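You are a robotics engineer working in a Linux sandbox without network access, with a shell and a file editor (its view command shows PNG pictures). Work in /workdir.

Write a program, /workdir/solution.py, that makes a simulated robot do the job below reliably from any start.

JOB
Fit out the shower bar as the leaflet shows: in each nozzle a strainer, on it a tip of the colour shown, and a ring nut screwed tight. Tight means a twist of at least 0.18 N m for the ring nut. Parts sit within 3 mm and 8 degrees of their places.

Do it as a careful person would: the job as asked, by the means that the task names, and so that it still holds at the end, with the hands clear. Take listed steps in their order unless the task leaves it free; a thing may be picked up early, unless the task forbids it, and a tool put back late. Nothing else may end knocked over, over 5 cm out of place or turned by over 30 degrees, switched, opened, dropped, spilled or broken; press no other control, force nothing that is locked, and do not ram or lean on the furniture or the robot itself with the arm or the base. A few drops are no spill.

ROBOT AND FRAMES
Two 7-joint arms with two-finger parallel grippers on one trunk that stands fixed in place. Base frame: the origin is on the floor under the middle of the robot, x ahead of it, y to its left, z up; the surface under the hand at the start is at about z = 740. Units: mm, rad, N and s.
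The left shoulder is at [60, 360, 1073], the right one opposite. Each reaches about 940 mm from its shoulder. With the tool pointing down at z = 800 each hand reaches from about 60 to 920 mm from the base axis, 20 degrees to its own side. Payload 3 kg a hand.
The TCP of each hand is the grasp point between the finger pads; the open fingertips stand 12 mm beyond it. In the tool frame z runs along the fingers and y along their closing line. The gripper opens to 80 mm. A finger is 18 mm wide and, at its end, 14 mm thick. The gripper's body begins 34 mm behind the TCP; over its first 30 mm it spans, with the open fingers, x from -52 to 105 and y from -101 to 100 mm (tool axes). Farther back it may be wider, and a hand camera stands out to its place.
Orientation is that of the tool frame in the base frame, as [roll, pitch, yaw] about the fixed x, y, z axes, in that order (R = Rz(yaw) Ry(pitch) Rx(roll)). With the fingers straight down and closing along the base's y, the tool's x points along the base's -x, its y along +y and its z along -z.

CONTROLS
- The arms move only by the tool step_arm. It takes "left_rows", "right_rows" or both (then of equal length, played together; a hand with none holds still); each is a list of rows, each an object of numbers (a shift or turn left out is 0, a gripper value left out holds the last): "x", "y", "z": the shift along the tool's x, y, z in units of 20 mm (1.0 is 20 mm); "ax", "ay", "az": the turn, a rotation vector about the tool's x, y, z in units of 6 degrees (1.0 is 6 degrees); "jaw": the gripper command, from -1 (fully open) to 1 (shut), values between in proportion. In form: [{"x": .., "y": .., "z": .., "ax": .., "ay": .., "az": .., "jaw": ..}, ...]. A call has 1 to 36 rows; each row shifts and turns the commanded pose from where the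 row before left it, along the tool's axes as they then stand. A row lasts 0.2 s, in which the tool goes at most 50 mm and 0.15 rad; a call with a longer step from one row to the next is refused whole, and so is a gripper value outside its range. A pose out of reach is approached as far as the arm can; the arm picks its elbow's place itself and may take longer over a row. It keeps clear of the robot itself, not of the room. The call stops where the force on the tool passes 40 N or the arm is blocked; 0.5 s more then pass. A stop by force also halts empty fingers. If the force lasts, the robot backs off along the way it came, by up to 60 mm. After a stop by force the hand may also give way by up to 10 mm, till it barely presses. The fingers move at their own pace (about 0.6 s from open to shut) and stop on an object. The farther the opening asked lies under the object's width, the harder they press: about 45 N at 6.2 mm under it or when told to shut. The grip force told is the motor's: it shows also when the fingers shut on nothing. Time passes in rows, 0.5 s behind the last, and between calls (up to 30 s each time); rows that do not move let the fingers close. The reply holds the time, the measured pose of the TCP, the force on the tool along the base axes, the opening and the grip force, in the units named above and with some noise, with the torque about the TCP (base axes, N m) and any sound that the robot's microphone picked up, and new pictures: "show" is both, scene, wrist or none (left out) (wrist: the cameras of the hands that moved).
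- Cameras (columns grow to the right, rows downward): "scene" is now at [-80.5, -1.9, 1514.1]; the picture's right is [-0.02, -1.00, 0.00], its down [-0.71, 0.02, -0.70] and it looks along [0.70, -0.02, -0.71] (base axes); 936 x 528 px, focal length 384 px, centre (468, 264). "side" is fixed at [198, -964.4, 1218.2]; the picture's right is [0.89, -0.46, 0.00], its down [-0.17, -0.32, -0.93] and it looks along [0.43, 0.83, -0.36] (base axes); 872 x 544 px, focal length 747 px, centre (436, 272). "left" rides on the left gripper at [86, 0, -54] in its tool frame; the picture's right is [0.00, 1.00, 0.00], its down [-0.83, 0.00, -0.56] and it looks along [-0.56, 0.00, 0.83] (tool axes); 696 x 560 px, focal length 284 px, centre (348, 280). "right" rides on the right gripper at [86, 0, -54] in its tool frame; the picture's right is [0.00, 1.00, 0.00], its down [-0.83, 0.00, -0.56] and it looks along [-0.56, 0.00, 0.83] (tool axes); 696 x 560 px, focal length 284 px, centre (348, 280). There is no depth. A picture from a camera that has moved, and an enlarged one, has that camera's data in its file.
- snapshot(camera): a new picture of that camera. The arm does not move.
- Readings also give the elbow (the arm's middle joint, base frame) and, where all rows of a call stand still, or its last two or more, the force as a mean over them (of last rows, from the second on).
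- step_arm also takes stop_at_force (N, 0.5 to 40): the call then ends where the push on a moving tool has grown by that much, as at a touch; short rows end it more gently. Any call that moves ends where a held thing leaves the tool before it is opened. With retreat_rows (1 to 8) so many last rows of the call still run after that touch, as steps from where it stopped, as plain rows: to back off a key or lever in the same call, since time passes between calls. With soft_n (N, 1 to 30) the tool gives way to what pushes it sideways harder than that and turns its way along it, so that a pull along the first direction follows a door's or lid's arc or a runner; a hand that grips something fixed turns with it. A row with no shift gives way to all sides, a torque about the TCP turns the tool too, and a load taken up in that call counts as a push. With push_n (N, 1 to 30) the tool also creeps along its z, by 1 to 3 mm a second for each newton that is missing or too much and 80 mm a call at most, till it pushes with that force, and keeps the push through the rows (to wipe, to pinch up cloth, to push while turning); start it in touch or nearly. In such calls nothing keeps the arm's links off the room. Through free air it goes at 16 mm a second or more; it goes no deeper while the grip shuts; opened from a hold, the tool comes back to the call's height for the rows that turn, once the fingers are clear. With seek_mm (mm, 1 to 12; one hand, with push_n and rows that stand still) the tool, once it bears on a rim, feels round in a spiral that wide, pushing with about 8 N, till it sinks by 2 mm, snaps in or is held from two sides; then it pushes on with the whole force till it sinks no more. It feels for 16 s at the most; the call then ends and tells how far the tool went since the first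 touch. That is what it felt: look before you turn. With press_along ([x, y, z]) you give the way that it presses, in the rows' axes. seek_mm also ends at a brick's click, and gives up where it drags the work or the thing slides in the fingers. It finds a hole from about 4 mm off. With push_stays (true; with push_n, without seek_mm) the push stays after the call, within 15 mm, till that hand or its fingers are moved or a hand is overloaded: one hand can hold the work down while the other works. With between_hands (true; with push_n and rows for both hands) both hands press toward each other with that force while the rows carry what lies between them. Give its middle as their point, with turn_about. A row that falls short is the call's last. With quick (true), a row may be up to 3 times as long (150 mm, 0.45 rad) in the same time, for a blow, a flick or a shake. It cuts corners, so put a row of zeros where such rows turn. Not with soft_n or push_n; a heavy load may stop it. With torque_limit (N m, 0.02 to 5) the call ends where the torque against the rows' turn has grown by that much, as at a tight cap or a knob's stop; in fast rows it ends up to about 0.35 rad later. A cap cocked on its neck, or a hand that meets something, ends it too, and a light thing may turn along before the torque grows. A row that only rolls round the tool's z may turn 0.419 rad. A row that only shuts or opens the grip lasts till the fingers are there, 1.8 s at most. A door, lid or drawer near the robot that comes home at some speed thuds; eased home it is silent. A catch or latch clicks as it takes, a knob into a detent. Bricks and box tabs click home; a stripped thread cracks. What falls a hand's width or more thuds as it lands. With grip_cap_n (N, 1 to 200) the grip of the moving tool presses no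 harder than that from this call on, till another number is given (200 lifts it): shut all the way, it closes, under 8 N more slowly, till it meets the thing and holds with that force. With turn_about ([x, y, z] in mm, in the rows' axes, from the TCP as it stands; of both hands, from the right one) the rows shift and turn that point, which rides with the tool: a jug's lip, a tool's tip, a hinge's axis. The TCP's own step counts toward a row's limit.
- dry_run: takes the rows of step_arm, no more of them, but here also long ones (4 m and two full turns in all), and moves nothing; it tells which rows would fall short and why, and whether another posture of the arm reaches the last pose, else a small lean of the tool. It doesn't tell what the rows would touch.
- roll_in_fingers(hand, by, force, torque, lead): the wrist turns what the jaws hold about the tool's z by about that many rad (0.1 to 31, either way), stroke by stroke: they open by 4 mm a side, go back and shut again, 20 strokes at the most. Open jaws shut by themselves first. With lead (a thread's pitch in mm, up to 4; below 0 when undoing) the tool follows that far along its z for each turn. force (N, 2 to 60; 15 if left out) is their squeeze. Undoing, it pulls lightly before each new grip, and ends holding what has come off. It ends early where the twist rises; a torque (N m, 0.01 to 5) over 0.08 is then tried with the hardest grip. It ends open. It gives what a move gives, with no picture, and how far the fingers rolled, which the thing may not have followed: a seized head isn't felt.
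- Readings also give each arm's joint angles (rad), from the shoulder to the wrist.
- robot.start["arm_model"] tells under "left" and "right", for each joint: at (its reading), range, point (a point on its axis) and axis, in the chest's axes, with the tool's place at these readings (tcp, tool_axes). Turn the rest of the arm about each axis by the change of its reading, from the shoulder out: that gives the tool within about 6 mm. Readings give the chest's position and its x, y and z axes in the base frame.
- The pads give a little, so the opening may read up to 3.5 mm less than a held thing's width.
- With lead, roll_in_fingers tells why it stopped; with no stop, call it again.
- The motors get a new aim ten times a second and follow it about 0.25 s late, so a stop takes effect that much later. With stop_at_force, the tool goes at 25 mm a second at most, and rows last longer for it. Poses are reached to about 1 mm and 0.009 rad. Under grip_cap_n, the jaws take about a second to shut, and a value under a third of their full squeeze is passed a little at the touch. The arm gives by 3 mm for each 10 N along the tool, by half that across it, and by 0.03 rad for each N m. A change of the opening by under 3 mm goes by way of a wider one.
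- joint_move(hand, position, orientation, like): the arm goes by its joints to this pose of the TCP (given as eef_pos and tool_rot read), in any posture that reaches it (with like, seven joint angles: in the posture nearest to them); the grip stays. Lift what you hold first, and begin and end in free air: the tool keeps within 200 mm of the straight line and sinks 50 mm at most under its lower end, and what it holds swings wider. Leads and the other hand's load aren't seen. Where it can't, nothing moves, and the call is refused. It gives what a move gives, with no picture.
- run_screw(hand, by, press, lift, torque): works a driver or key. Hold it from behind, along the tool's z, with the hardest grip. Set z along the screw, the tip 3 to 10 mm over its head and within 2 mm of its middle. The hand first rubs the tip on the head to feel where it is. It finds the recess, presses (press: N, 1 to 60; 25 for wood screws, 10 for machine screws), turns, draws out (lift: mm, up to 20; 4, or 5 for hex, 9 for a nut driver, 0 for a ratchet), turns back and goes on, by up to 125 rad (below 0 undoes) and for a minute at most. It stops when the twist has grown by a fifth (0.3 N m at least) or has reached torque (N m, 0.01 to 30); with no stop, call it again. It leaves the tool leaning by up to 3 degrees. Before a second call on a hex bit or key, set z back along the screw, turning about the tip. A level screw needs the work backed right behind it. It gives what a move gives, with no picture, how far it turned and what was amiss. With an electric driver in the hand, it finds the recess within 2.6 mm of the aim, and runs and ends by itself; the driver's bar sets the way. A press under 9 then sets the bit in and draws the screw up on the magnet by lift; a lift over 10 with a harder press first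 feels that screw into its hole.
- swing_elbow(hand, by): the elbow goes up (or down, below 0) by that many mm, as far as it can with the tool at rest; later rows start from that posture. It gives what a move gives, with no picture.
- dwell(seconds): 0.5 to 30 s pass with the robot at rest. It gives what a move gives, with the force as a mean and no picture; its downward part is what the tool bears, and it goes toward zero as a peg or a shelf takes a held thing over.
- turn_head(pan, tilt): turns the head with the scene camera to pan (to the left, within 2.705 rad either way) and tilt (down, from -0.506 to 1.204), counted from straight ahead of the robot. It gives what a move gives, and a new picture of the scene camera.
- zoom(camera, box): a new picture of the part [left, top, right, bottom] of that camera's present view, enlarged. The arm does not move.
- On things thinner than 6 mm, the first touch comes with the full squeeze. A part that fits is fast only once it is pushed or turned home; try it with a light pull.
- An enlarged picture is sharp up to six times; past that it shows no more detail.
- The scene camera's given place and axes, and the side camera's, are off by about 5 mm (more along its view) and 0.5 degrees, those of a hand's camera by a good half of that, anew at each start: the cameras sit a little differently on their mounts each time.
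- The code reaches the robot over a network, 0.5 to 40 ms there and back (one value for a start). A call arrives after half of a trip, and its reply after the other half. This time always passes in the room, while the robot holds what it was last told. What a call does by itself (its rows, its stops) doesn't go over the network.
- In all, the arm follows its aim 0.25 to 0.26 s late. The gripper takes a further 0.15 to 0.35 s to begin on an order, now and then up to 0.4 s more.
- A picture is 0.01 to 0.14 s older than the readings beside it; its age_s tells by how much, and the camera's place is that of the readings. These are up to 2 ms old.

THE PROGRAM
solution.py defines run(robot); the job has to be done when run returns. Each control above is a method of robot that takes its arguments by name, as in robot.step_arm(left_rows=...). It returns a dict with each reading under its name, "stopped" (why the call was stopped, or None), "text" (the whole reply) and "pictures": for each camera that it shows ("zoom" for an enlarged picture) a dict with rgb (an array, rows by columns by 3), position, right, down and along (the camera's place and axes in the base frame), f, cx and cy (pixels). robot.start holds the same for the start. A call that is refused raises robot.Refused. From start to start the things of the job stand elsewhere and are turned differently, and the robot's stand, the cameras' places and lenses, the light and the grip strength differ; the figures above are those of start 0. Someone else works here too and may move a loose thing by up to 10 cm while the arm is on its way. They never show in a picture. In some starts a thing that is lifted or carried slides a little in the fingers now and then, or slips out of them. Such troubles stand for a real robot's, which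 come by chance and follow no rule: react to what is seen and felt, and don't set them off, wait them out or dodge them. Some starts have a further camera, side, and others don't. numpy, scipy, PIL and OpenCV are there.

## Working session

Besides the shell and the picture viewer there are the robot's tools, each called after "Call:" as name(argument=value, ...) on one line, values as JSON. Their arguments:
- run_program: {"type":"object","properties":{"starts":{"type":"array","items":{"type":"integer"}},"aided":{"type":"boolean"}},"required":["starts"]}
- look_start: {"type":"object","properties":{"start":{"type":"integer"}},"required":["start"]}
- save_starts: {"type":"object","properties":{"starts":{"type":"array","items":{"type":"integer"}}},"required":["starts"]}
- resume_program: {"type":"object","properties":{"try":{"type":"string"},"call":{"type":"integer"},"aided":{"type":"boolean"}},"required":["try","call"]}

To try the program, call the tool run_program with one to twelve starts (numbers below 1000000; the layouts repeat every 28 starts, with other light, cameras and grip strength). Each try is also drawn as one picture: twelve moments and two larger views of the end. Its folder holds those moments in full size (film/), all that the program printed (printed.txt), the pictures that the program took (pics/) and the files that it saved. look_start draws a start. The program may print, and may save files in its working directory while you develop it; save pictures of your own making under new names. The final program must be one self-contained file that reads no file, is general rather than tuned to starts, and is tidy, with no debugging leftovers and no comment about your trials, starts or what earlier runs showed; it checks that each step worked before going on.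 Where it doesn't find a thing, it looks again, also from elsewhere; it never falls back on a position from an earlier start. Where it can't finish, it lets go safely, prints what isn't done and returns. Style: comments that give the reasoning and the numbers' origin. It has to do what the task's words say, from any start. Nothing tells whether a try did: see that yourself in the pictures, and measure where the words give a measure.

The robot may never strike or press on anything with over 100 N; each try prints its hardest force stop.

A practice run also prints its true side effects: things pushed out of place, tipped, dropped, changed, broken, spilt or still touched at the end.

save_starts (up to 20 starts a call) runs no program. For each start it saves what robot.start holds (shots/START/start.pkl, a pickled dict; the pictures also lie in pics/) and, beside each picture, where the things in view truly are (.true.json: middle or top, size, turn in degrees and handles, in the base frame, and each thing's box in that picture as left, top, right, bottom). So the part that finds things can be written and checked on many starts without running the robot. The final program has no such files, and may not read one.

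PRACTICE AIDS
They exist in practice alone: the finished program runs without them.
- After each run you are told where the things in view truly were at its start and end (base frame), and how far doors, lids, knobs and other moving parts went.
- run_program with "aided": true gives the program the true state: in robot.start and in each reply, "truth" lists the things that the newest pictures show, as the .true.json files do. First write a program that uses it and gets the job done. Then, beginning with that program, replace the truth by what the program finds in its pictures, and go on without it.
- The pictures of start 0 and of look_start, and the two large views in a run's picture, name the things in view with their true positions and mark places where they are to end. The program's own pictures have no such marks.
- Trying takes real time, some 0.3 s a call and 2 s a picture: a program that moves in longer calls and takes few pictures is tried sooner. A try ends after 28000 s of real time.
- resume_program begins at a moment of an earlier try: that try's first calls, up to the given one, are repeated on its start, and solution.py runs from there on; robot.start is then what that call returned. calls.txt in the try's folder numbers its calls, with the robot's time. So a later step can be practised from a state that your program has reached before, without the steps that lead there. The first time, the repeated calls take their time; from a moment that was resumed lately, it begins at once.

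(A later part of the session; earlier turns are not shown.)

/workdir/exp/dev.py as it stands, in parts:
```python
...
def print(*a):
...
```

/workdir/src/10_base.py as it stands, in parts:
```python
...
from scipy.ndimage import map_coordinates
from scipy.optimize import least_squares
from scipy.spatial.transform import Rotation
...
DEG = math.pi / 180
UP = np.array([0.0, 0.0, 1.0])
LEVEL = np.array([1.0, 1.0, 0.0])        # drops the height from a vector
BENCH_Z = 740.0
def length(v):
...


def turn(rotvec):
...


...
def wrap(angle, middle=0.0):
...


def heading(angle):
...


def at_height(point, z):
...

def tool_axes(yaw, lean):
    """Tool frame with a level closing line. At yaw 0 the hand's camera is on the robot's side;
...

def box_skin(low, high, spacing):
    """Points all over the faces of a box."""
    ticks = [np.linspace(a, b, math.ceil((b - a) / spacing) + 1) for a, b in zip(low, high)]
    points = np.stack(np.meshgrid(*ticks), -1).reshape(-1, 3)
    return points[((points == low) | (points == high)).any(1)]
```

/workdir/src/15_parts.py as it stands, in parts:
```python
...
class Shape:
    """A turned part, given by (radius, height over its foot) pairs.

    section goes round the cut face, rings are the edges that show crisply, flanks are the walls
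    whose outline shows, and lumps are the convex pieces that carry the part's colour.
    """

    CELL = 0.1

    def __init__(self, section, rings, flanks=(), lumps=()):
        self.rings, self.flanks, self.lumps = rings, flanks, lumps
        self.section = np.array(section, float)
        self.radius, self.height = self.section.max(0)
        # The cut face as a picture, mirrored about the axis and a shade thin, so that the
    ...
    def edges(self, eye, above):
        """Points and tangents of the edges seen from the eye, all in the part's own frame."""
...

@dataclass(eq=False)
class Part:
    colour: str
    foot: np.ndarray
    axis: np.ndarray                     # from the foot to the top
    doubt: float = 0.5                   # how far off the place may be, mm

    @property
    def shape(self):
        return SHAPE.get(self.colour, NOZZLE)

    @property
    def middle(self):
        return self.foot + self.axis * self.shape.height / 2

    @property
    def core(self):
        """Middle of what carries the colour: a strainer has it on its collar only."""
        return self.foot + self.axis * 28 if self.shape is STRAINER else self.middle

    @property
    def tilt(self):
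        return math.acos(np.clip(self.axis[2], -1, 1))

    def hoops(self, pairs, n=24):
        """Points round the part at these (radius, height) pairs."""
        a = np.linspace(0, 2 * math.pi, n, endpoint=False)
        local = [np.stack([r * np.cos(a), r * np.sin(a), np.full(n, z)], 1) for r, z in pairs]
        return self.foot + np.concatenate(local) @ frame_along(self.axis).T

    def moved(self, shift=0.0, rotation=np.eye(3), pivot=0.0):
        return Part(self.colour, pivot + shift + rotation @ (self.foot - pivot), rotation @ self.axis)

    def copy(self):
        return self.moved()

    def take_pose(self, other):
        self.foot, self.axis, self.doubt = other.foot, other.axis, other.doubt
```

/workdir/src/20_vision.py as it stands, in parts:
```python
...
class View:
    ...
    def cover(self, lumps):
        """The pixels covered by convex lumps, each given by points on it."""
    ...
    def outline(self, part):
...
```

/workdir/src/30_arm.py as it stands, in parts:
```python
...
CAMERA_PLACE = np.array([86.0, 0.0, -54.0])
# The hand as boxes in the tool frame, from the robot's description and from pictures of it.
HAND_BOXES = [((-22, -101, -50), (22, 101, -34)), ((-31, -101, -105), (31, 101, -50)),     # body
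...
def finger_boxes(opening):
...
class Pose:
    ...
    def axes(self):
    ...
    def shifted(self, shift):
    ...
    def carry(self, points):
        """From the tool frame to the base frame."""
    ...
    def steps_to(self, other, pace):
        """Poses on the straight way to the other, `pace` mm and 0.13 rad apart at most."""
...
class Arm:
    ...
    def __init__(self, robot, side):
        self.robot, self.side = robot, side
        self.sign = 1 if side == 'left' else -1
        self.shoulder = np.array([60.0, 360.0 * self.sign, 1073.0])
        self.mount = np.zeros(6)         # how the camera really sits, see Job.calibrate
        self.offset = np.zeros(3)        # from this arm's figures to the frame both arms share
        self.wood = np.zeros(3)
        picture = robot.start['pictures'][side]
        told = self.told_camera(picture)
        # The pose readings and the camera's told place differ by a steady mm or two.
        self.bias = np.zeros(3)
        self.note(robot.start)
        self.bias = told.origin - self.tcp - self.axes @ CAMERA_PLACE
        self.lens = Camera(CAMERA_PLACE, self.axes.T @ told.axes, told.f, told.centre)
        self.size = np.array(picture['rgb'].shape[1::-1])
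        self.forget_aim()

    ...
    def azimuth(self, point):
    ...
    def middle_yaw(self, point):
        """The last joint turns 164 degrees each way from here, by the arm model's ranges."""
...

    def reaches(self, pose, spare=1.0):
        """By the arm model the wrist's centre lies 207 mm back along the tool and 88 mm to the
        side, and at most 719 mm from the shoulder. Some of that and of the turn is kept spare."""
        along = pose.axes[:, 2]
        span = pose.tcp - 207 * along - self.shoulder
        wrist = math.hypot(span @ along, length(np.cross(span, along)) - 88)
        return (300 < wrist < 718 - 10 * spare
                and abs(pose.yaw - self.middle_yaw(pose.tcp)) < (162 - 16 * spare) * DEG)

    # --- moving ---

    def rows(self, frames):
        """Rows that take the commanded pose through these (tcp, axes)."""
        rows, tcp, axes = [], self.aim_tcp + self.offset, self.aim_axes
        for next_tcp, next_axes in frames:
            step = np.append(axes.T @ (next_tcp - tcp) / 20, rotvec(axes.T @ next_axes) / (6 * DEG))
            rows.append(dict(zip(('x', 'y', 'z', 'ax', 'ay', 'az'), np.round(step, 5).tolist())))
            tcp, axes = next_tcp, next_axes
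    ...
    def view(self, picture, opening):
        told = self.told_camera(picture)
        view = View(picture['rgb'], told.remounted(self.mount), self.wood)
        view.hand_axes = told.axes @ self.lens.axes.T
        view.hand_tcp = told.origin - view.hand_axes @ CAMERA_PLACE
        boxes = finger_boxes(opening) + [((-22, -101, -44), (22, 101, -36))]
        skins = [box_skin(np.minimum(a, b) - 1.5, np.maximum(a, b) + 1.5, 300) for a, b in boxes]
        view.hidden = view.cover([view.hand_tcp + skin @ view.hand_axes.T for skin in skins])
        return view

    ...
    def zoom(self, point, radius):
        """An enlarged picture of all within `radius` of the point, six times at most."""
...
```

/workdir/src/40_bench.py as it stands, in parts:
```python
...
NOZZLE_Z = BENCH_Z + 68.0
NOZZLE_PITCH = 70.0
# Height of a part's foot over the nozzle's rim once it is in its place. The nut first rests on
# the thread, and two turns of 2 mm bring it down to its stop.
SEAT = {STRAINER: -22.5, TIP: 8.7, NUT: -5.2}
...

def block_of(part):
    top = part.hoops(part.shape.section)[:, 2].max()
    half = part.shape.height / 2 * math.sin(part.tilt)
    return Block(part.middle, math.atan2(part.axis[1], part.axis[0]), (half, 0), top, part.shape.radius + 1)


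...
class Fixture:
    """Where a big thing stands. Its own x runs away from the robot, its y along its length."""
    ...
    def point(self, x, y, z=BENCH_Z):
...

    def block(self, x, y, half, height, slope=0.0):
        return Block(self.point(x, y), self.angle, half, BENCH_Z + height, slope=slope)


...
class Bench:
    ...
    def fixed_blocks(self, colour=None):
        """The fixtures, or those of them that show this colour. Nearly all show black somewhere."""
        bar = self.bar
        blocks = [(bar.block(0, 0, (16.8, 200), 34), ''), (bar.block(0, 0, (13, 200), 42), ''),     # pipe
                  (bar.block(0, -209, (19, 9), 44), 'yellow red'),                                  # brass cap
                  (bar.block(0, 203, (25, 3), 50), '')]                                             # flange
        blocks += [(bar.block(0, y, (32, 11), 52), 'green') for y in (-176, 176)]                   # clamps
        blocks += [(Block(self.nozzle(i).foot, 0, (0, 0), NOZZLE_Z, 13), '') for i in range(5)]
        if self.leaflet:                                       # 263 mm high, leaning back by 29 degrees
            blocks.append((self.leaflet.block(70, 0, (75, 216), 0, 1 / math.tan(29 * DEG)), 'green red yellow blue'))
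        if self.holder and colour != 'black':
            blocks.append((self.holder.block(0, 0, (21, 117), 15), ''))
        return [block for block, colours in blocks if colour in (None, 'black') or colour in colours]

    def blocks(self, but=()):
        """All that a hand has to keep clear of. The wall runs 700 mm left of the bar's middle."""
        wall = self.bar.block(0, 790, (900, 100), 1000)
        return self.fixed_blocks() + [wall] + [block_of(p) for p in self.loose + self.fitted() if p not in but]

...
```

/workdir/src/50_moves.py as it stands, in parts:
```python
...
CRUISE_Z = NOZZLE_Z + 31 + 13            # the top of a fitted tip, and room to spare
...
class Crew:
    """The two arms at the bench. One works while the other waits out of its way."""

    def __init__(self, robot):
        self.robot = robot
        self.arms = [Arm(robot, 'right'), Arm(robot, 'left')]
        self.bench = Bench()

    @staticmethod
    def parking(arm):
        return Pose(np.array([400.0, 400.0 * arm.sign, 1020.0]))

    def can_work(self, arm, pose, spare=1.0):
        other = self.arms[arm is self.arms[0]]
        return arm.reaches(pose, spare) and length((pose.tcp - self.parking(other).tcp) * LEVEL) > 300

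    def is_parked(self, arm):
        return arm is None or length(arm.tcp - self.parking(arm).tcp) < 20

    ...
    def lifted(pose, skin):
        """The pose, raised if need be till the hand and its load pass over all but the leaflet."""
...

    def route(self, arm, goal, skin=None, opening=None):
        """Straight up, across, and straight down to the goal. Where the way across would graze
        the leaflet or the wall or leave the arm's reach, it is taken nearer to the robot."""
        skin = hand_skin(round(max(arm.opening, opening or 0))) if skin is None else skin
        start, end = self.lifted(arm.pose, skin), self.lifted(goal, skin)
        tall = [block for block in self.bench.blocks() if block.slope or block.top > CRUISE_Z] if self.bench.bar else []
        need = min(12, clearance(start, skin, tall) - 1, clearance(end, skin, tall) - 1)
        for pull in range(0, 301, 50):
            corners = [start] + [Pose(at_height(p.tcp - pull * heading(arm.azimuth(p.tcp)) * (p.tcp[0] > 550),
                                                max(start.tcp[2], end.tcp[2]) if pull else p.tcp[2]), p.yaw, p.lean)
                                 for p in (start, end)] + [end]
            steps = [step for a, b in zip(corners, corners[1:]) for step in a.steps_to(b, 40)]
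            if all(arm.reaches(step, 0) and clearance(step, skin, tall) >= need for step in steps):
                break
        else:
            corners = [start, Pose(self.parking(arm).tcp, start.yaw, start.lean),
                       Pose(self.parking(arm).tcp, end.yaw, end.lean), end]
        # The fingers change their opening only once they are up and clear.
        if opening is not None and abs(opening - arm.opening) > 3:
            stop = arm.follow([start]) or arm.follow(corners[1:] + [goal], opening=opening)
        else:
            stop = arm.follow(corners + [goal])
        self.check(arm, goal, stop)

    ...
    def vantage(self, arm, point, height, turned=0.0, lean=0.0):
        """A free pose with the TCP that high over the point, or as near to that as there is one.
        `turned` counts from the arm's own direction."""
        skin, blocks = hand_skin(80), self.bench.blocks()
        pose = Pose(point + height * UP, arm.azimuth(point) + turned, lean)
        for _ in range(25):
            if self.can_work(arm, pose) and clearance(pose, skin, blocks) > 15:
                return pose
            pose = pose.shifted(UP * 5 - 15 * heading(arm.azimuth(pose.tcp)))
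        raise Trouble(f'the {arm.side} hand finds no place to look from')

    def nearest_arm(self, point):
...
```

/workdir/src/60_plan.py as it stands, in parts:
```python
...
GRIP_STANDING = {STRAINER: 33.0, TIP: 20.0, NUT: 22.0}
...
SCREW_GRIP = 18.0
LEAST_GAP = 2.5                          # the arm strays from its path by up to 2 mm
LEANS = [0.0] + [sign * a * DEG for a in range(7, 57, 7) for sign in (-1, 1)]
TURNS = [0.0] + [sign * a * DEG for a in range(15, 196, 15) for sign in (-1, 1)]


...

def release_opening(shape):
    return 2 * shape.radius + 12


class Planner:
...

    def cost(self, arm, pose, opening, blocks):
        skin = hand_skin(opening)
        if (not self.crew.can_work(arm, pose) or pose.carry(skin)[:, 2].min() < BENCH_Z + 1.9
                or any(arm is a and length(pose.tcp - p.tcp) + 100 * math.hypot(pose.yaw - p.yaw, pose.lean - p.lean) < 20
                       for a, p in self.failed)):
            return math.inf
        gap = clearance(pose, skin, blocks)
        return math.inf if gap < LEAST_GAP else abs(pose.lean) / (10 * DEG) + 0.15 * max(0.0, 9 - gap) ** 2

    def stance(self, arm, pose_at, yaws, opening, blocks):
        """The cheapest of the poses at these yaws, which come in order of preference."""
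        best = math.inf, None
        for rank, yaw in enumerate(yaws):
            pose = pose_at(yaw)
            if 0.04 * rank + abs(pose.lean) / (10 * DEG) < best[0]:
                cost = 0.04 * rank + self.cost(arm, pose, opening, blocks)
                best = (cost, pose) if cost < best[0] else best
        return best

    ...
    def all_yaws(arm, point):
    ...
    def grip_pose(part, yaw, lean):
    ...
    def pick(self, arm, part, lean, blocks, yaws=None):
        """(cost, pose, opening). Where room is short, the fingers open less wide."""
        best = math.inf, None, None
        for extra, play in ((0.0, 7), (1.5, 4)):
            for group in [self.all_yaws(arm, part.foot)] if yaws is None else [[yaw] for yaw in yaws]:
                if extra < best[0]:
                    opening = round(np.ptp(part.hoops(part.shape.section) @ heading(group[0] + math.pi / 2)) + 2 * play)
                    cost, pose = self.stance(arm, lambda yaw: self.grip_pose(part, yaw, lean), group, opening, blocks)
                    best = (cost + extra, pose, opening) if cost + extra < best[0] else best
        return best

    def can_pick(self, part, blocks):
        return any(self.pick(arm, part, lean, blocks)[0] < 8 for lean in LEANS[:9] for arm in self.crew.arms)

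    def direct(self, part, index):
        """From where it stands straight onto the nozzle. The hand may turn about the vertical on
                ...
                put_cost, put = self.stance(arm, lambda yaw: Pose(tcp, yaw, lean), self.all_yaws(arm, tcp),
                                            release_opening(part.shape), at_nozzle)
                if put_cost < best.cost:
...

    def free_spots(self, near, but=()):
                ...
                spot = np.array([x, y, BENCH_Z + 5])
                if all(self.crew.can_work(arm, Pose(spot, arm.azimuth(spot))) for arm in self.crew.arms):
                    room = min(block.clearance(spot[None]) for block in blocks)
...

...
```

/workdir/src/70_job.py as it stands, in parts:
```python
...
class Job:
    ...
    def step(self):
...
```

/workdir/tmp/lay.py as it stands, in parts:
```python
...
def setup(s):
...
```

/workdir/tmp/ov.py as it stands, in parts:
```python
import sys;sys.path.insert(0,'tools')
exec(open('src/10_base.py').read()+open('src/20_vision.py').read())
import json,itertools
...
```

```bash
cd /workdir && cp -r src old/src_ctx2 && python3 - <<'EOF'
import re
def sub(f, a, b, n=1):
    s=open(f).read()
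    assert s.count(a)>=1, (f,a)
    assert n!=1 or s.count(a)==1, (f,a,s.count(a))
    open(f,'w').write(s.replace(a,b))
def between(f, a, b, new):
    s=open(f).read(); i=s.index(a); j=s.index(b,i) if b else len(s)
    open(f,'w').write(s[:i]+new+s[j:])
open('tools/ed.py','w').write('''
def sub(f, a, b, n=1):
    s=open(f).read()
    assert s.count(a)>=1, (f,a)
    assert n!=1 or s.count(a)==1, (f,a,s.count(a))
    open(f,'w').write(s.replace(a,b))
def between(f, a, b, new):
    s=open(f).read(); i=s.index(a); j=s.index(b,i) if b else len(s)
    open(f,'w').write(s[:i]+new+s[j:])
''')

between('src/10_base.py','def box_skin',None,'''def shortfall(value, wanted):
    return max(0.0, wanted - value)
''')
sub('src/10_base.py','import least_squares','import least_squares, minimize')

between('src/30_arm.py','# The hand as boxes','@dataclass\nclass Pose','''

def swept(outline, y0, y1, spacing=2.0):
    """Points on a line through (x, z) corners of the tool frame, swept from y0 to y1."""
    line = np.concatenate([np.linspace(a, b, math.ceil(math.dist(a, b) / spacing) + 1)
                           for a, b in zip(outline, outline[1:])])
    return np.array([(x, y, z) for y in np.linspace(y0, y1, math.ceil(abs(y1 - y0) / (2.5 * spacing)) + 1)
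                     for x, z in line])


# The hand's underside, from the robot's description, pictures of its profile and touches on the bar.
HAND_BODY = np.concatenate([
    swept([(-27, -105), (-19.5, -60), (-18.5, -34), (18.5, -34), (19.5, -60), (27, -105)], -101, 101),
    swept([(-52, -84), (-52, -45), (-20, -45)], -18, 18),                                       # plug
    swept([(28, -87), (77, -66), (73, -63), (95, -50), (110, -71), (90, -86)], -14, 14),        # camera
    swept([(-46, -250), (-46, -110), (46, -110), (46, -250)], -96, 96, 12)])                    # wrist


def fingers(opening, spacing=2.0, margin=0.0):
    """Each finger in three steps: 18 x 14 mm at its end, and cranked outwards above the pad."""
    steps = ((9.0, 14, 12, -8), (9.5, 19, -8, -15), (10.5, 25, -15, -35))     # half width, thickness, from z, to z
    return [swept([(-x - margin, z1), (-x - margin, z0 + margin), (x + margin, z0 + margin), (x + margin, z1)],
                  side * (opening / 2 - margin), side * (opening / 2 + y + margin), spacing)
            for x, y, z0, z1 in steps for side in (-1, 1)]


@cache
def hand_skin(opening):
    return np.concatenate([HAND_BODY] + fingers(opening))


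def clearance(pose, skin, blocks):
    """The gap between the hand and the nearest block, as far as it is under 16 mm."""
    points, gap = pose.carry(skin), 16.0
    for block in blocks:
        # Every 29th point is enough to tell a block that is far off.
        if block.clearance(points[::29]) < gap + 30:
            near = points if block.slope else points[points[:, 2] < block.top + block.dome + max(gap, 0)]
            gap = min(gap, block.clearance(near)) if len(near) else gap
    return gap


''')
between('src/30_arm.py','    def reaches(self','    # --- moving ---','''    def spare_reach(self, pose):
        """How far the pose is from the arm's limits, in mm. By the arm model the wrist's centre lies
        207 mm back along the tool and 88 mm to the side, and 220 to 719 mm from the shoulder. Of
        the last joint's turn, 1.6 degrees count as a mm."""
        along = pose.axes[:, 2]
        span = pose.tcp - 207 * along - self.shoulder
        wrist = math.hypot(span @ along, math.sqrt(span @ span - (span @ along) ** 2) - 88)
        return min(719 - wrist, wrist - 280, (164 - abs(pose.yaw - self.middle_yaw(pose.tcp)) / DEG) / 1.6)

''')
between('src/30_arm.py','        boxes = finger_boxes(opening) +','        return view','''        lumps = fingers(opening, 50, 2.0) + [swept([(-21, -44), (-21, -35), (21, -35), (21, -44)], -101, 101, 50)]
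        view.hidden = view.cover([view.hand_tcp + lump @ view.hand_axes.T for lump in lumps])
''')
sub('src/30_arm.py','see Job.calibrate','see Crew.calibrate')

between('src/40_bench.py','@dataclass\nclass Block','def block_of','''@dataclass
class Block:
    """Something in the way: a box on the bench, grown sideways by `rounding` and all round by
    `dome`. Its top may slope up along its own x. As nothing overhangs, a hand that is clear of a
    block can also rise straight up from there."""
    centre: np.ndarray
    angle: float
    half: tuple
    top: float
    rounding: float = 0.0
    dome: float = 0.0
    slope: float = 0.0

    def roof(self, x):
        return self.top + self.slope * np.clip(x + self.half[0], 0, 2 * self.half[0])

    def clearance(self, points):
        x, y = points[:, 0] - self.centre[0], points[:, 1] - self.centre[1]
        cos, sin = math.cos(self.angle), math.sin(self.angle)
        x, y = cos * x + sin * y, cos * y - sin * x
        aside = corner_distance(abs(x) - self.half[0], abs(y) - self.half[1]) - self.rounding
        if self.slope:
            return float(np.maximum(aside, (points[:, 2] - self.roof(x)) / math.hypot(1, self.slope)).min())
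        return float(corner_distance(aside, points[:, 2] - self.top).min()) - self.dome

    def hull(self, margin):
        ring = np.array([heading(a) for a in (np.arange(12) + 0.5) * 30 * DEG])
        rim = np.sign(ring) * [*self.half, 0] + ring * (self.rounding + self.dome + margin)
        lid = rim + np.outer(self.roof(rim[:, 0]) + 0.75 * self.dome + margin - BENCH_Z, UP)
        return at_height(self.centre, BENCH_Z) + np.concatenate([rim, lid]) @ turn(self.angle * UP).T


def corner_distance(a, b):
    """Distance from the quarter plane a <= 0, b <= 0; below 0 inside it."""
    return np.hypot(np.maximum(a, 0), np.maximum(b, 0)) + np.minimum(np.maximum(a, b), 0)


''')
sub('src/40_bench.py','''    def block(self, x, y, half, height, slope=0.0):
        return Block(self.point(x, y), self.angle, half, BENCH_Z + height, slope=slope)''','''    def block(self, x, y, half, height, **form):
        return Block(self.point(x, y), self.angle, half, BENCH_Z + height, **form)''')
sub('src/40_bench.py','''(bar.block(0, 0, (16.8, 200), 34), ''), (bar.block(0, 0, (13, 200), 42), ''),     # pipe''','''(bar.block(0, 0, (0, 185), 25, dome=16.8), ''),                                   # pipe''')
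sub('src/40_bench.py','''            blocks.append((self.leaflet.block(70, 0, (75, 216), 0, 1 / math.tan(29 * DEG)), 'green red yellow blue'))''','''            sheet = self.leaflet.block(70, 0, (76, 218), 0, slope=1 / math.tan(30 * DEG))
            blocks.append((sheet, 'green red yellow blue'))''')
sub('src/40_bench.py','263 mm high, leaning back by 29 degrees','265 mm high, leaning back by 30 degrees')

sub('src/15_parts.py','''    section goes round the cut face, rings are the edges that show crisply, flanks are the walls
    whose outline shows, and lumps are the convex pieces that carry the part's colour.''','''    section goes round the cut face, rings are the edges that show crisply, flanks are the walls
    whose outline shows (the pads hold it by the last), and lumps are the convex pieces that carry
    the part's colour.''')

between('src/50_moves.py','    @staticmethod\n    def parking','    def is_parked','''    def parking(self, arm):
        """Out to the side, but with the hand 40 mm off the wall."""
        return Pose(np.array([440.0, min(400.0 * arm.sign, self.bench.bar.centre[1] + WALL_Y - 140), 1020.0]))

    def spare_room(self, arm, pose):
        """The arm's spare reach, or less where it comes near the parked one."""
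        other = self.arms[arm is self.arms[0]]
        return min(arm.spare_reach(pose), length((pose.tcp - self.parking(other).tcp) * LEVEL) - 280)

''')
between('src/50_moves.py','    def route(self','        # The fingers change their opening','''    def route(self, arm, goal, skin=None, opening=None):
        """Straight up, across, and straight down to the goal. Where the way across would graze
        the leaflet or the wall or leave the arm's reach, it is taken nearer to the robot. For a
        big turn the hand stands upright, so that the last joint alone makes it."""
        skin = hand_skin(round(max(arm.opening, opening or 0))) if skin is None else skin
        start, end = self.lifted(arm.pose, skin), self.lifted(goal, skin)
        tall = [block for block in self.bench.blocks() if block.slope or block.top > CRUISE_Z] if self.bench.bar else []
        need = min(12, clearance(start, skin, tall) - 1, clearance(end, skin, tall) - 1)
        upright = abs(end.yaw - start.yaw) > 45 * DEG and max(abs(start.lean), abs(end.lean)) > 22 * DEG

        def drawn_back(pose, pull):
            tcp = pose.tcp + min(pull, length((pose.tcp - arm.shoulder) * LEVEL) - 480) * -heading(arm.azimuth(pose.tcp))
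            tcp[2] = max(start.tcp[2], end.tcp[2]) if pull else tcp[2]
            return self.lifted(Pose(tcp if pull else pose.tcp, pose.yaw, 0.0 if upright else pose.lean), skin)

        for pull in range(0, 401, 50):
            corners = [start, drawn_back(start, pull), drawn_back(end, pull), end]
            steps = [step for a, b in zip(corners, corners[1:]) for step in a.steps_to(b, 40)]
            if all(arm.spare_reach(step) > 0 and clearance(step, skin, tall) >= need
                   and step.carry(skin)[:, 2].min() > CRUISE_Z - 6 for step in steps):
                break
''')
sub('src/50_moves.py','if self.can_work(arm, pose) and clearance','if self.spare_room(arm, pose) > 10 and clearance')
sub('src/40_bench.py','''        """All that a hand has to keep clear of. The wall runs 700 mm left of the bar's middle."""
        wall = self.bar.block(0, 790, (900, 100), 1000)''','''        """All that a hand has to keep clear of."""
        wall = self.bar.block(0, WALL_Y + 100, (900, 100), 1000)''')
sub('src/40_bench.py','NOZZLE_PITCH = 70.0\n','NOZZLE_PITCH = 70.0\nWALL_Y = 690.0                           # the room\'s wall, left of the bar\'s middle\n')

between('src/60_plan.py','LEAST_GAP = ','LEANS = ','''# The arm strays from its path by about 1 mm, at worst by 2.5. Where nothing else will do, a gap
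# within that is tried too: the hand goes down gently and stops at a touch.
SAFE_GAP, LEAST_GAP = 2.5, 0.5
''')
between('src/60_plan.py','    def cost(self','    def stance(','''    def has_failed(self, arm, pose):
        """One failure may have been bad luck."""
        return sum(arm is a and length(pose.tcp - p.tcp) + 100 * math.hypot(pose.yaw - p.yaw, pose.lean - p.lean) < 12
                   for a, p in self.failed) > 1

    def cost(self, arm, pose, opening, blocks):
        skin = hand_skin(opening)
        if self.crew.spare_room(arm, pose) < 10 or headroom(pose, skin) < 1.9 or self.has_failed(arm, pose):
            return math.inf
        gap = clearance(pose, skin, blocks)
        return math.inf if gap < SAFE_GAP else abs(pose.lean) / (10 * DEG) + 0.15 * shortfall(gap, 9) ** 2

''')
between('src/60_plan.py','    @staticmethod\n    def all_yaws','    @staticmethod\n    def grip_pose','''    def all_yaws(self, arm, point, best=None):
        """Every 15 degrees from square to the bar, by their distance from the arm's own direction."""
        best = arm.azimuth(point) if best is None else best
        yaws = [wrap(self.bench.bar.angle + a * DEG, arm.middle_yaw(point)) for a in range(0, 360, 15)]
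        return sorted(yaws, key=lambda yaw: abs(yaw - best))

''')
sub('src/60_plan.py',"TURNS = [0.0] + [sign * a * DEG for a in range(15, 196, 15) for sign in (-1, 1)]\n","")
sub('src/60_plan.py','''                    opening = round(np.ptp(part.hoops(part.shape.section) @ heading(group[0] + math.pi / 2)) + 2 * play)
''','''                    opening = opening_for(part, group[0], play)
''')
sub('src/60_plan.py','''def release_opening(shape):
    return 2 * shape.radius + 12
''','''def opening_for(part, yaw, play):
    return round(np.ptp(part.hoops(part.shape.section) @ heading(yaw + math.pi / 2)) + 2 * play)


def headroom(pose, skin):
    """How far the hand is off the bench."""
    return pose.tcp[2] + (skin @ pose.axes[2]).min() - BENCH_Z


def purchase(part, pose):
    """How many mm of the part's flank lie between the pads (18 x 18 mm), well in from their edges."""
    (_, low), (_, high) = part.shape.flanks[-1]
    line = (part.foot + np.outer(np.arange(low + 0.5, high), part.axis) - pose.tcp) @ pose.axes
    return float((np.clip(8 - abs(line[:, 0]), 0, 1) * np.clip(9.5 - abs(line[:, 2] - 1), 0, 1)).sum())
''')
sub('src/60_plan.py','release_opening(part.shape), at_nozzle','opening_for(part, 0, 6), at_nozzle')
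sub('src/60_plan.py','''    def can_pick(self, part, blocks):
        return any(self.pick(arm, part, lean, blocks)[0] < 8 for lean in LEANS[:9] for arm in self.crew.arms)
''','''    def tight_pick(self, arm, part, blocks):
        """Like pick, for a part against the bar or at the end of the arm's reach: yaw and lean are
        free, and the pads may take it by its top and near their edge."""
        def pose_at(q):
            yaw, lean, ahead, up = q
            return self.grip_pose(part, yaw * DEG, lean * DEG).shifted(ahead * heading(yaw * DEG) + abs(up) * UP)

        def weigh(q):
            """The cost, and by how much the pose misses what is needed at the least."""
            pose = pose_at(q)
            skin = hand_skin(opening_for(part, pose.yaw, 4))
            gap, reach, hold = clearance(pose, skin, blocks), self.crew.spare_room(arm, pose), purchase(part, pose)
            return (abs(pose.lean) / (10 * DEG) + 0.15 * shortfall(gap, 9) ** 2 + 0.05 * shortfall(reach, 10) ** 2
                    + 0.25 * shortfall(hold, 8) ** 2 + 0.02 * (q[2] ** 2 + q[3] ** 2),
                    shortfall(gap, LEAST_GAP) + shortfall(reach, 2) + shortfall(hold, 4)
                    + shortfall(headroom(pose, skin), 1.9) + self.has_failed(arm, pose))

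        def strain(q):
            return np.dot(weigh(q), (1, 20))

        seeds = [min(([yaw / DEG, lean, 0, 2] for lean in range(-40, 41, 10)), key=strain)
                 for yaw in self.all_yaws(arm, part.foot)]
        best = math.inf, None, None
        for seed in sorted(seeds, key=strain)[:6]:
            for size in (6, 2):
                seed = minimize(strain, seed, method='Nelder-Mead', options={
                    'initial_simplex': seed + size * np.eye(5, 4, -1), 'maxfev': 100, 'xatol': 0.2, 'fatol': 0.1}).x
            cost, missed = weigh(seed)
            if missed < 0.1 and cost < best[0]:
                best = cost, pose_at(seed), opening_for(part, seed[0] * DEG, 4)
        return best

    def can_pick(self, part, blocks):
        return any(self.pick(arm, part, lean, blocks)[0] < 5 for lean in LEANS[:7] for arm in self.crew.arms)
''')
sub('src/60_plan.py','if all(self.crew.can_work(arm, Pose(spot, arm.azimuth(spot))) for arm in self.crew.arms):','if all(self.crew.spare_room(arm, Pose(spot, arm.azimuth(spot))) > 10 for arm in self.crew.arms):')
EOF
cat > tmp/plan2.py <<'EOF'
exec(open('/workdir/tmp/lay.py').read().split("if __name__")[0])
import time
for s in map(int,sys.argv[1:]):
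    j,T=setup(s);b=j.bench
    for p in b.loose:
        bl=b.fixed_blocks()
        if j.planner.can_pick(p,bl): continue
        t0=time.time()
        u=(p.foot-b.bar.centre)
        out=[]
        for a in j.crew.arms:
            if length(p.foot-a.shoulder)>970: continue
            c,pose,op=j.planner.tight_pick(a,p,bl)
            out.append('%s none'%a.side if pose is None else '%s c%.1f y%.0f l%.0f d%s gap %.1f reach %.1f hold %.1f'%(a.side,c,pose.yaw/DEG,pose.lean/DEG,(pose.tcp-p.foot).round(0),clearance(pose,hand_skin(op),bl),a.spare_reach(pose),purchase(p,pose)))
        print(s,'%s(%.0f,%.0f)'%(p.colour[:3],u[0],u[1]),*out,'%.1fs'%(time.time()-t0),flush=True)
EOF
(python3 tmp/plan2.py 0 2 3 4 5 6 7 > tmp/a.txt 2>&1 &  python3 tmp/plan2.py 8 9 10 11 12 13 > tmp/b.txt 2>&1; wait); cat tmp/a.txt tmp/b.txt
```

```text
0 red(52,-145) right c0.3 y11 l-0 d[ 3.  1. 20.] gap 8.5 reach 19.9 hold 7.9 1.2s
2 blu(-23,-77) right c7.8 y180 l-7 d[-7. -0. 21.] gap 3.2 reach 29.0 hold 6.0 left c14.5 y-180 l-25 d[-9. -0. 20.] gap 1.9 reach 7.8 hold 4.8 2.3s
4 bla(177,-246) right c5.3 y188 l-43 d[-5. -1. 24.] gap 8.9 reach 7.7 hold 8.3 0.9s
6 blu(52,-93) right c0.5 y6 l4 d[ 2.  0. 20.] gap 8.6 reach 9.3 hold 8.1 left none 2.6s
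7 gre(-30,84) right c1.5 y180 l-7 d[-5. -0. 33.] gap 8.1 reach 36.2 hold 7.4 left c1.5 y-180 l-7 d[-5. -0. 33.] gap 8.1 reach 35.1 hold 7.4 2.2s
8 bla(45,-83) right c3.1 y0 l8 d[-1. -0. 27.] gap 6.1 reach 8.5 hold 6.6 left none 2.5s
9 yel(-28,130) right c9.2 y190 l-14 d[-8. -1. 20.] gap 2.8 reach 30.0 hold 6.1 left c9.2 y-170 l-14 d[-8. -1. 20.] gap 2.8 reach 41.3 hold 6.1 2.6s
9 gre(51,140) right c7.1 y-2 l23 d[ 3. -0. 36.] gap 4.3 reach 6.1 hold 6.8 left c2.1 y-3 l16 d[ 4. -0. 34.] gap 8.2 reach 9.2 hold 8.0 2.3s
10 yel(93,-28) right c12.1 y185 l-37 d[-0. -0. 24.] gap 3.8 reach 2.1 hold 6.1 left c15.5 y-177 l-39 d[-1. -0. 24.] gap 2.2 reach 2.0 hold 5.8 2.6s
11 gre(-28,91) right c2.0 y180 l-7 d[-7.  0. 33.] gap 7.8 reach 19.0 hold 7.2 left c2.0 y-0 l7 d[-7.  0. 33.] gap 7.8 reach 59.9 hold 7.2 2.1s
11 yel(44,18) right c10.3 y-0 l16 d[ 4. -0. 23.] gap 2.8 reach 3.5 hold 6.8 left c11.7 y-0 l16 d[ 4. -0. 23.] gap 2.3 reach 3.0 hold 6.9 2.3s
12 red(69,164) left none 1.3s
12 bla(76,-1) right none 1.3s
13 blu(-29,42) right c1.7 y180 l-7 d[-6.  0. 20.] gap 8.0 reach 30.0 hold 7.3 left c4.1 y-180 l-17 d[-7. -0. 20.] gap 7.4 reach 8.7 hold 6.2 2.5s
```

```bash
cd /workdir && sed -i 's/swept(\[(-27, -105), (-19.5, -60), (-18.5, -34), (18.5, -34), (19.5, -60), (27, -105)\], -101, 101),/swept([(-27, -105), (-19, -60), (-17.5, -37), (-15, -34.5), (15, -34.5), (17.5, -37), (19, -60), (27, -105)], -101, 101),/' src/30_arm.py && cat > tmp/plan3.py <<'EOF'
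exec(open('/workdir/tmp/lay.py').read().split("if __name__")[0])
from scipy.optimize import differential_evolution
j,T=setup(12);b=j.bench
b.bar=Fixture(np.array([819.5,-70,740.]),0.)
class P2:
    def __init__(s,tcp,yaw,lean,roll):
        s.tcp,s.yaw,s.lean=tcp,yaw,lean; s.axes=turn(roll*heading(yaw))@tool_axes(yaw,lean)
    def carry(s,p): return s.tcp+p@s.axes.T
bl=b.fixed_blocks()
which=sys.argv[1]
for p in b.loose:
    if p.foot[0]<880 or p.colour!=which: continue
    a=j.crew.nearest_arm(p.foot)
    for R_ in (0.01,15,30):
      for y0 in (0,180*-a.sign):
        def ev(q):
            yaw,lean,ahead,up,roll=q
            pose=P2(p.foot+GRIP_STANDING[p.shape]*UP+ahead*heading(yaw*DEG)+up*UP,yaw*DEG,lean*DEG,roll*DEG)
            sk=hand_skin(opening_for(p,0,4))
            return clearance(pose,sk,bl),a.spare_reach(pose),purchase(p,pose),headroom(pose,sk)
        def f(q):
            g,r,h,hr=ev(q); return -min(g,r-1,hr-1)+3*shortfall(h,4)
        r=differential_evolution(f,[(y0-60,y0+60),(0,55) if y0==0 else (-55,0),(-14,14),(0,12),(-R_,R_)],maxiter=60,popsize=10,seed=1,polish=False)
        print(p.colour,p.foot,R_,r.x,np.array(ev(r.x)),flush=True)
EOF
(python3 tmp/plan3.py red > tmp/a.txt 2>&1 &  python3 tmp/plan3.py black > tmp/b.txt 2>&1; wait); cat tmp/a.txt tmp/b.txt
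```

```text
red [889.  94. 740.] 0.01 [ 7.27 30.06 -1.    4.95 -0.  ] [-0.77  1.42  4.04 10.06]
red [889.  94. 740.] 0.01 [-213.85  -25.9    -1.59    5.88   -0.  ] [-4.87 -3.88  4.02 11.15]
red [889.  94. 740.] 15 [-14.88  22.46  -8.13   1.58 -13.79] [-0.77  0.45  4.14  0.56]
red [889.  94. 740.] 15 [-213.94  -31.91   -0.37    6.2    13.79] [-2.92 -1.91  4.23  4.77]
red [889.  94. 740.] 30 [ -8.91  20.87  -8.81   1.52 -13.53] [-0.49  0.55  4.07  0.71]
red [889.  94. 740.] 30 [-149.42  -14.89   -4.01    6.24   22.83] [-1.95 -0.92  4.18  2.17]
black [896. -71. 740.] 0.01 [ 1.69 32.17 -9.67  3.23  0.01] [ 1.41  2.42  4.01 10.27]
black [896. -71. 740.] 0.01 [223.77 -36.54  -0.31   9.55  -0.01] [-3.95 -2.95  4.04 16.55]
black [896. -71. 740.] 15 [11.6  33.57 -5.84  5.8  11.85] [4.87 5.88 4.01 5.86]
black [896. -71. 740.] 15 [201.58 -36.2   -0.86   9.06 -10.75] [-0.19  0.84  4.19  9.71]
black [896. -71. 740.] 30 [11.74 33.67 -5.69  5.89 11.78] [4.85 5.85 4.01 5.98]
black [896. -71. 740.] 30 [201.61 -36.17  -0.87   9.22 -10.66] [-0.17  0.84  4.01  9.91]
```

```bash
cd /workdir && python3 - <<'EOF'
exec(open('tools/ed.py').read())
sub('src/60_plan.py','SAFE_GAP, LEAST_GAP = 2.5, 0.5','SAFE_GAP, LEAST_GAP = 2.5, 0.0')
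sub('src/60_plan.py','shortfall(reach, 2) + shortfall(hold, 4)','shortfall(reach, 1.5) + shortfall(hold, 2.5)')
sub('src/60_plan.py','''        seeds = [min(([yaw / DEG, lean, 0, 2] for lean in range(-40, 41, 10)), key=strain)
                 for yaw in self.all_yaws(arm, part.foot)]''','''        seeds = [min(([yaw / DEG, lean, ahead, 3] for lean in range(-40, 41, 10) for ahead in (-4, 4)), key=strain)
                 for yaw in self.all_yaws(arm, part.foot)]''')
sub('src/60_plan.py','''        for seed in sorted(seeds, key=strain)[:6]:
            for size in (6, 2):''','''        for seed in sorted(seeds, key=strain)[:5]:
            for size in (6, -3, 1.5):''')
sub('src/60_plan.py',"'maxfev': 100","'maxfev': 120")
EOF
(python3 tmp/plan2.py 2 9 11 > tmp/a.txt 2>&1 &  python3 tmp/plan2.py 10 12 > tmp/b.txt 2>&1; wait); cat tmp/a.txt tmp/b.txt
```

```text
2 blu(-23,-77) right c6.9 y180 l-6 d[-7.  0. 21.] gap 3.4 reach 29.0 hold 6.4 left c14.5 y-180 l-25 d[-9. -0. 20.] gap 1.9 reach 7.8 hold 4.8 3.1s
9 yel(-28,130) right c9.0 y10 l12 d[-8. -1. 20.] gap 2.8 reach 62.8 hold 6.3 left c9.0 y10 l12 d[-8. -1. 20.] gap 2.8 reach 50.9 hold 6.3 3.7s
9 gre(51,140) right c6.9 y-2 l23 d[ 3. -0. 36.] gap 4.6 reach 5.4 hold 7.0 left c2.0 y-4 l16 d[ 4. -0. 34.] gap 8.3 reach 9.3 hold 8.0 3.2s
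11 gre(-28,91) right c1.6 y180 l-4 d[-7.  0. 33.] gap 8.0 reach 12.4 hold 7.5 left c1.6 y-0 l5 d[-7.  0. 33.] gap 7.9 reach 59.9 hold 7.5 2.9s
11 yel(44,18) right c9.2 y-0 l15 d[ 4. -0. 23.] gap 3.9 reach 2.6 hold 6.7 left c10.5 y-0 l16 d[ 4. -0. 23.] gap 3.3 reach 2.3 hold 6.6 3.3s
10 yel(93,-28) right c11.9 y184 l-37 d[-0. -0. 24.] gap 4.1 reach 1.6 hold 6.2 left c15.1 y-177 l-38 d[-1. -0. 24.] gap 2.4 reach 1.6 hold 6.1 3.1s
12 red(69,164) left none 1.8s
12 bla(76,-1) right c20.0 y1 l34 d[-9. -0. 25.] gap 1.0 reach 3.1 hold 4.6 1.8s
```

```bash
cd /workdir && cat > tmp/plan4.py <<'EOF'
exec(open('/workdir/tmp/lay.py').read().split("if __name__")[0])
from scipy.optimize import differential_evolution
j,T=setup(12);b=j.bench
b.bar=Fixture(np.array([819.5,-70,740.]),0.)
bl=b.fixed_blocks()
p=[p for p in b.loose if p.foot[0]>880 and p.colour=='red'][0]
a=j.crew.nearest_arm(p.foot)
def P(q):
    yaw,lean,ahead,up=q
    return Pose(p.foot+GRIP_STANDING[p.shape]*UP+ahead*heading(yaw*DEG)+up*UP,yaw*DEG,lean*DEG)
sk=hand_skin(opening_for(p,0,4))
def ev(q):
    pose=P(q)
    return clearance(pose,sk,bl),a.spare_reach(pose),purchase(p,pose),headroom(pose,sk)
def f(q):
    g,r,h,hr=ev(q); return -min(g,r-1,hr-1)+3*shortfall(h,2.5)
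for lo,hi in ((-40,-10),(-10,15),(15,50)):
    r=differential_evolution(f,[(lo,hi),(0,55),(-14,14),(0,12)],maxiter=60,popsize=10,seed=1,polish=False)
    print(r.x,np.array(ev(r.x)))
    pts=P(r.x).carry(sk)
    for k,B in enumerate(bl):
        if B.clearance(pts)<4:
            i=min(range(len(pts)),key=lambda i:B.clearance(pts[i:i+1])); print('  block',k,round(B.clearance(pts),1),sk[i],pts[i]-b.bar.centre)
EOF
python3 tmp/plan4.py; ls runs/009_start12/pics | head -30
```

```text
[-21.76  24.21  -3.81   4.75] [-0.93  0.13  2.5  10.12]
  block 2 -0.9 [ 76.38   4.67 -61.  ] [-20.24 204.85  49.07]
  block 4 0.1 [ 74.69 -14.   -62.  ] [-26.11 187.09  50.67]
  block 8 -0.9 [  13.  -101.   -34.5] [ 4.37 81.25 50.89]
  block 9 -0.3 [ 18.62 -46.8  -54.25] [ 12.17 136.49  66.59]
[ 7.6  29.62 -0.71  6.6 ] [-0.29  0.72  2.5  11.72]
  block 2 3.8 [ 17.62  46.8  -38.92] [ 28.35 205.73  51.72]
  block 4 -0.3 [ 17.62  22.17 -38.92] [ 31.61 181.31  51.72]
  block 9 -0.3 [ 53.41 -14.   -76.11] [-12.67 138.92  66.36]
[15.   32.82  0.92  7.54] [-2.22 -0.57  2.62 12.58]
  block 2 -0.8 [ 17.5   51.73 -37.  ] [ 23.42 205.21  49.15]
  block 4 -2.2 [ 17.5  27.1 -37. ] [ 29.8  181.41  49.15]
  block 9 -2.2 [ 51.59  -4.67 -76.89] [-10.54 137.72  64.2 ]
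000_left.json
000_left.png
000_right.json
000_right.png
000_scene.json
000_scene.png
000_side.json
000_side.png
002_right.json
002_right.png
004_left.json
004_left.png
008_zoom.json
008_zoom.png
009_zoom.json
009_zoom.png
010_zoom.json
010_zoom.png
011_zoom.json
011_zoom.png
012_zoom.json
012_zoom.png
014_zoom.json
014_zoom.png
015_zoom.json
015_zoom.png
019_zoom.json
019_zoom.png
020_zoom.json
020_zoom.png
```

```bash
cd /workdir && cat > tmp/clamp.py <<'EOF'
exec(open('/workdir/tools/lib.py').read())
ims=[]
for f in sorted(glob.glob('runs/002_start0/pics/*zoom.png')+glob.glob('runs/003_start0/pics/01[12]*.png')):
    ims.append(f)
print(ims)
EOF
python3 tmp/clamp.py; python3 tools/mont.py tmp/m.jpg 3 500 runs/003_start0/pics/008_right.png runs/003_start0/pics/009_zoom.png runs/003_start0/pics/010_right.png runs/003_start0/pics/011_zoom.png runs/009_start12/pics/008_zoom.png runs/009_start12/pics/012_zoom.png
```

```text
['runs/002_start0/pics/001_zoom.png', 'runs/002_start0/pics/005_zoom.png', 'runs/002_start0/pics/006_zoom.png', 'runs/002_start0/pics/007_zoom.png', 'runs/003_start0/pics/011_zoom.png', 'runs/003_start0/pics/012_right.png']
```

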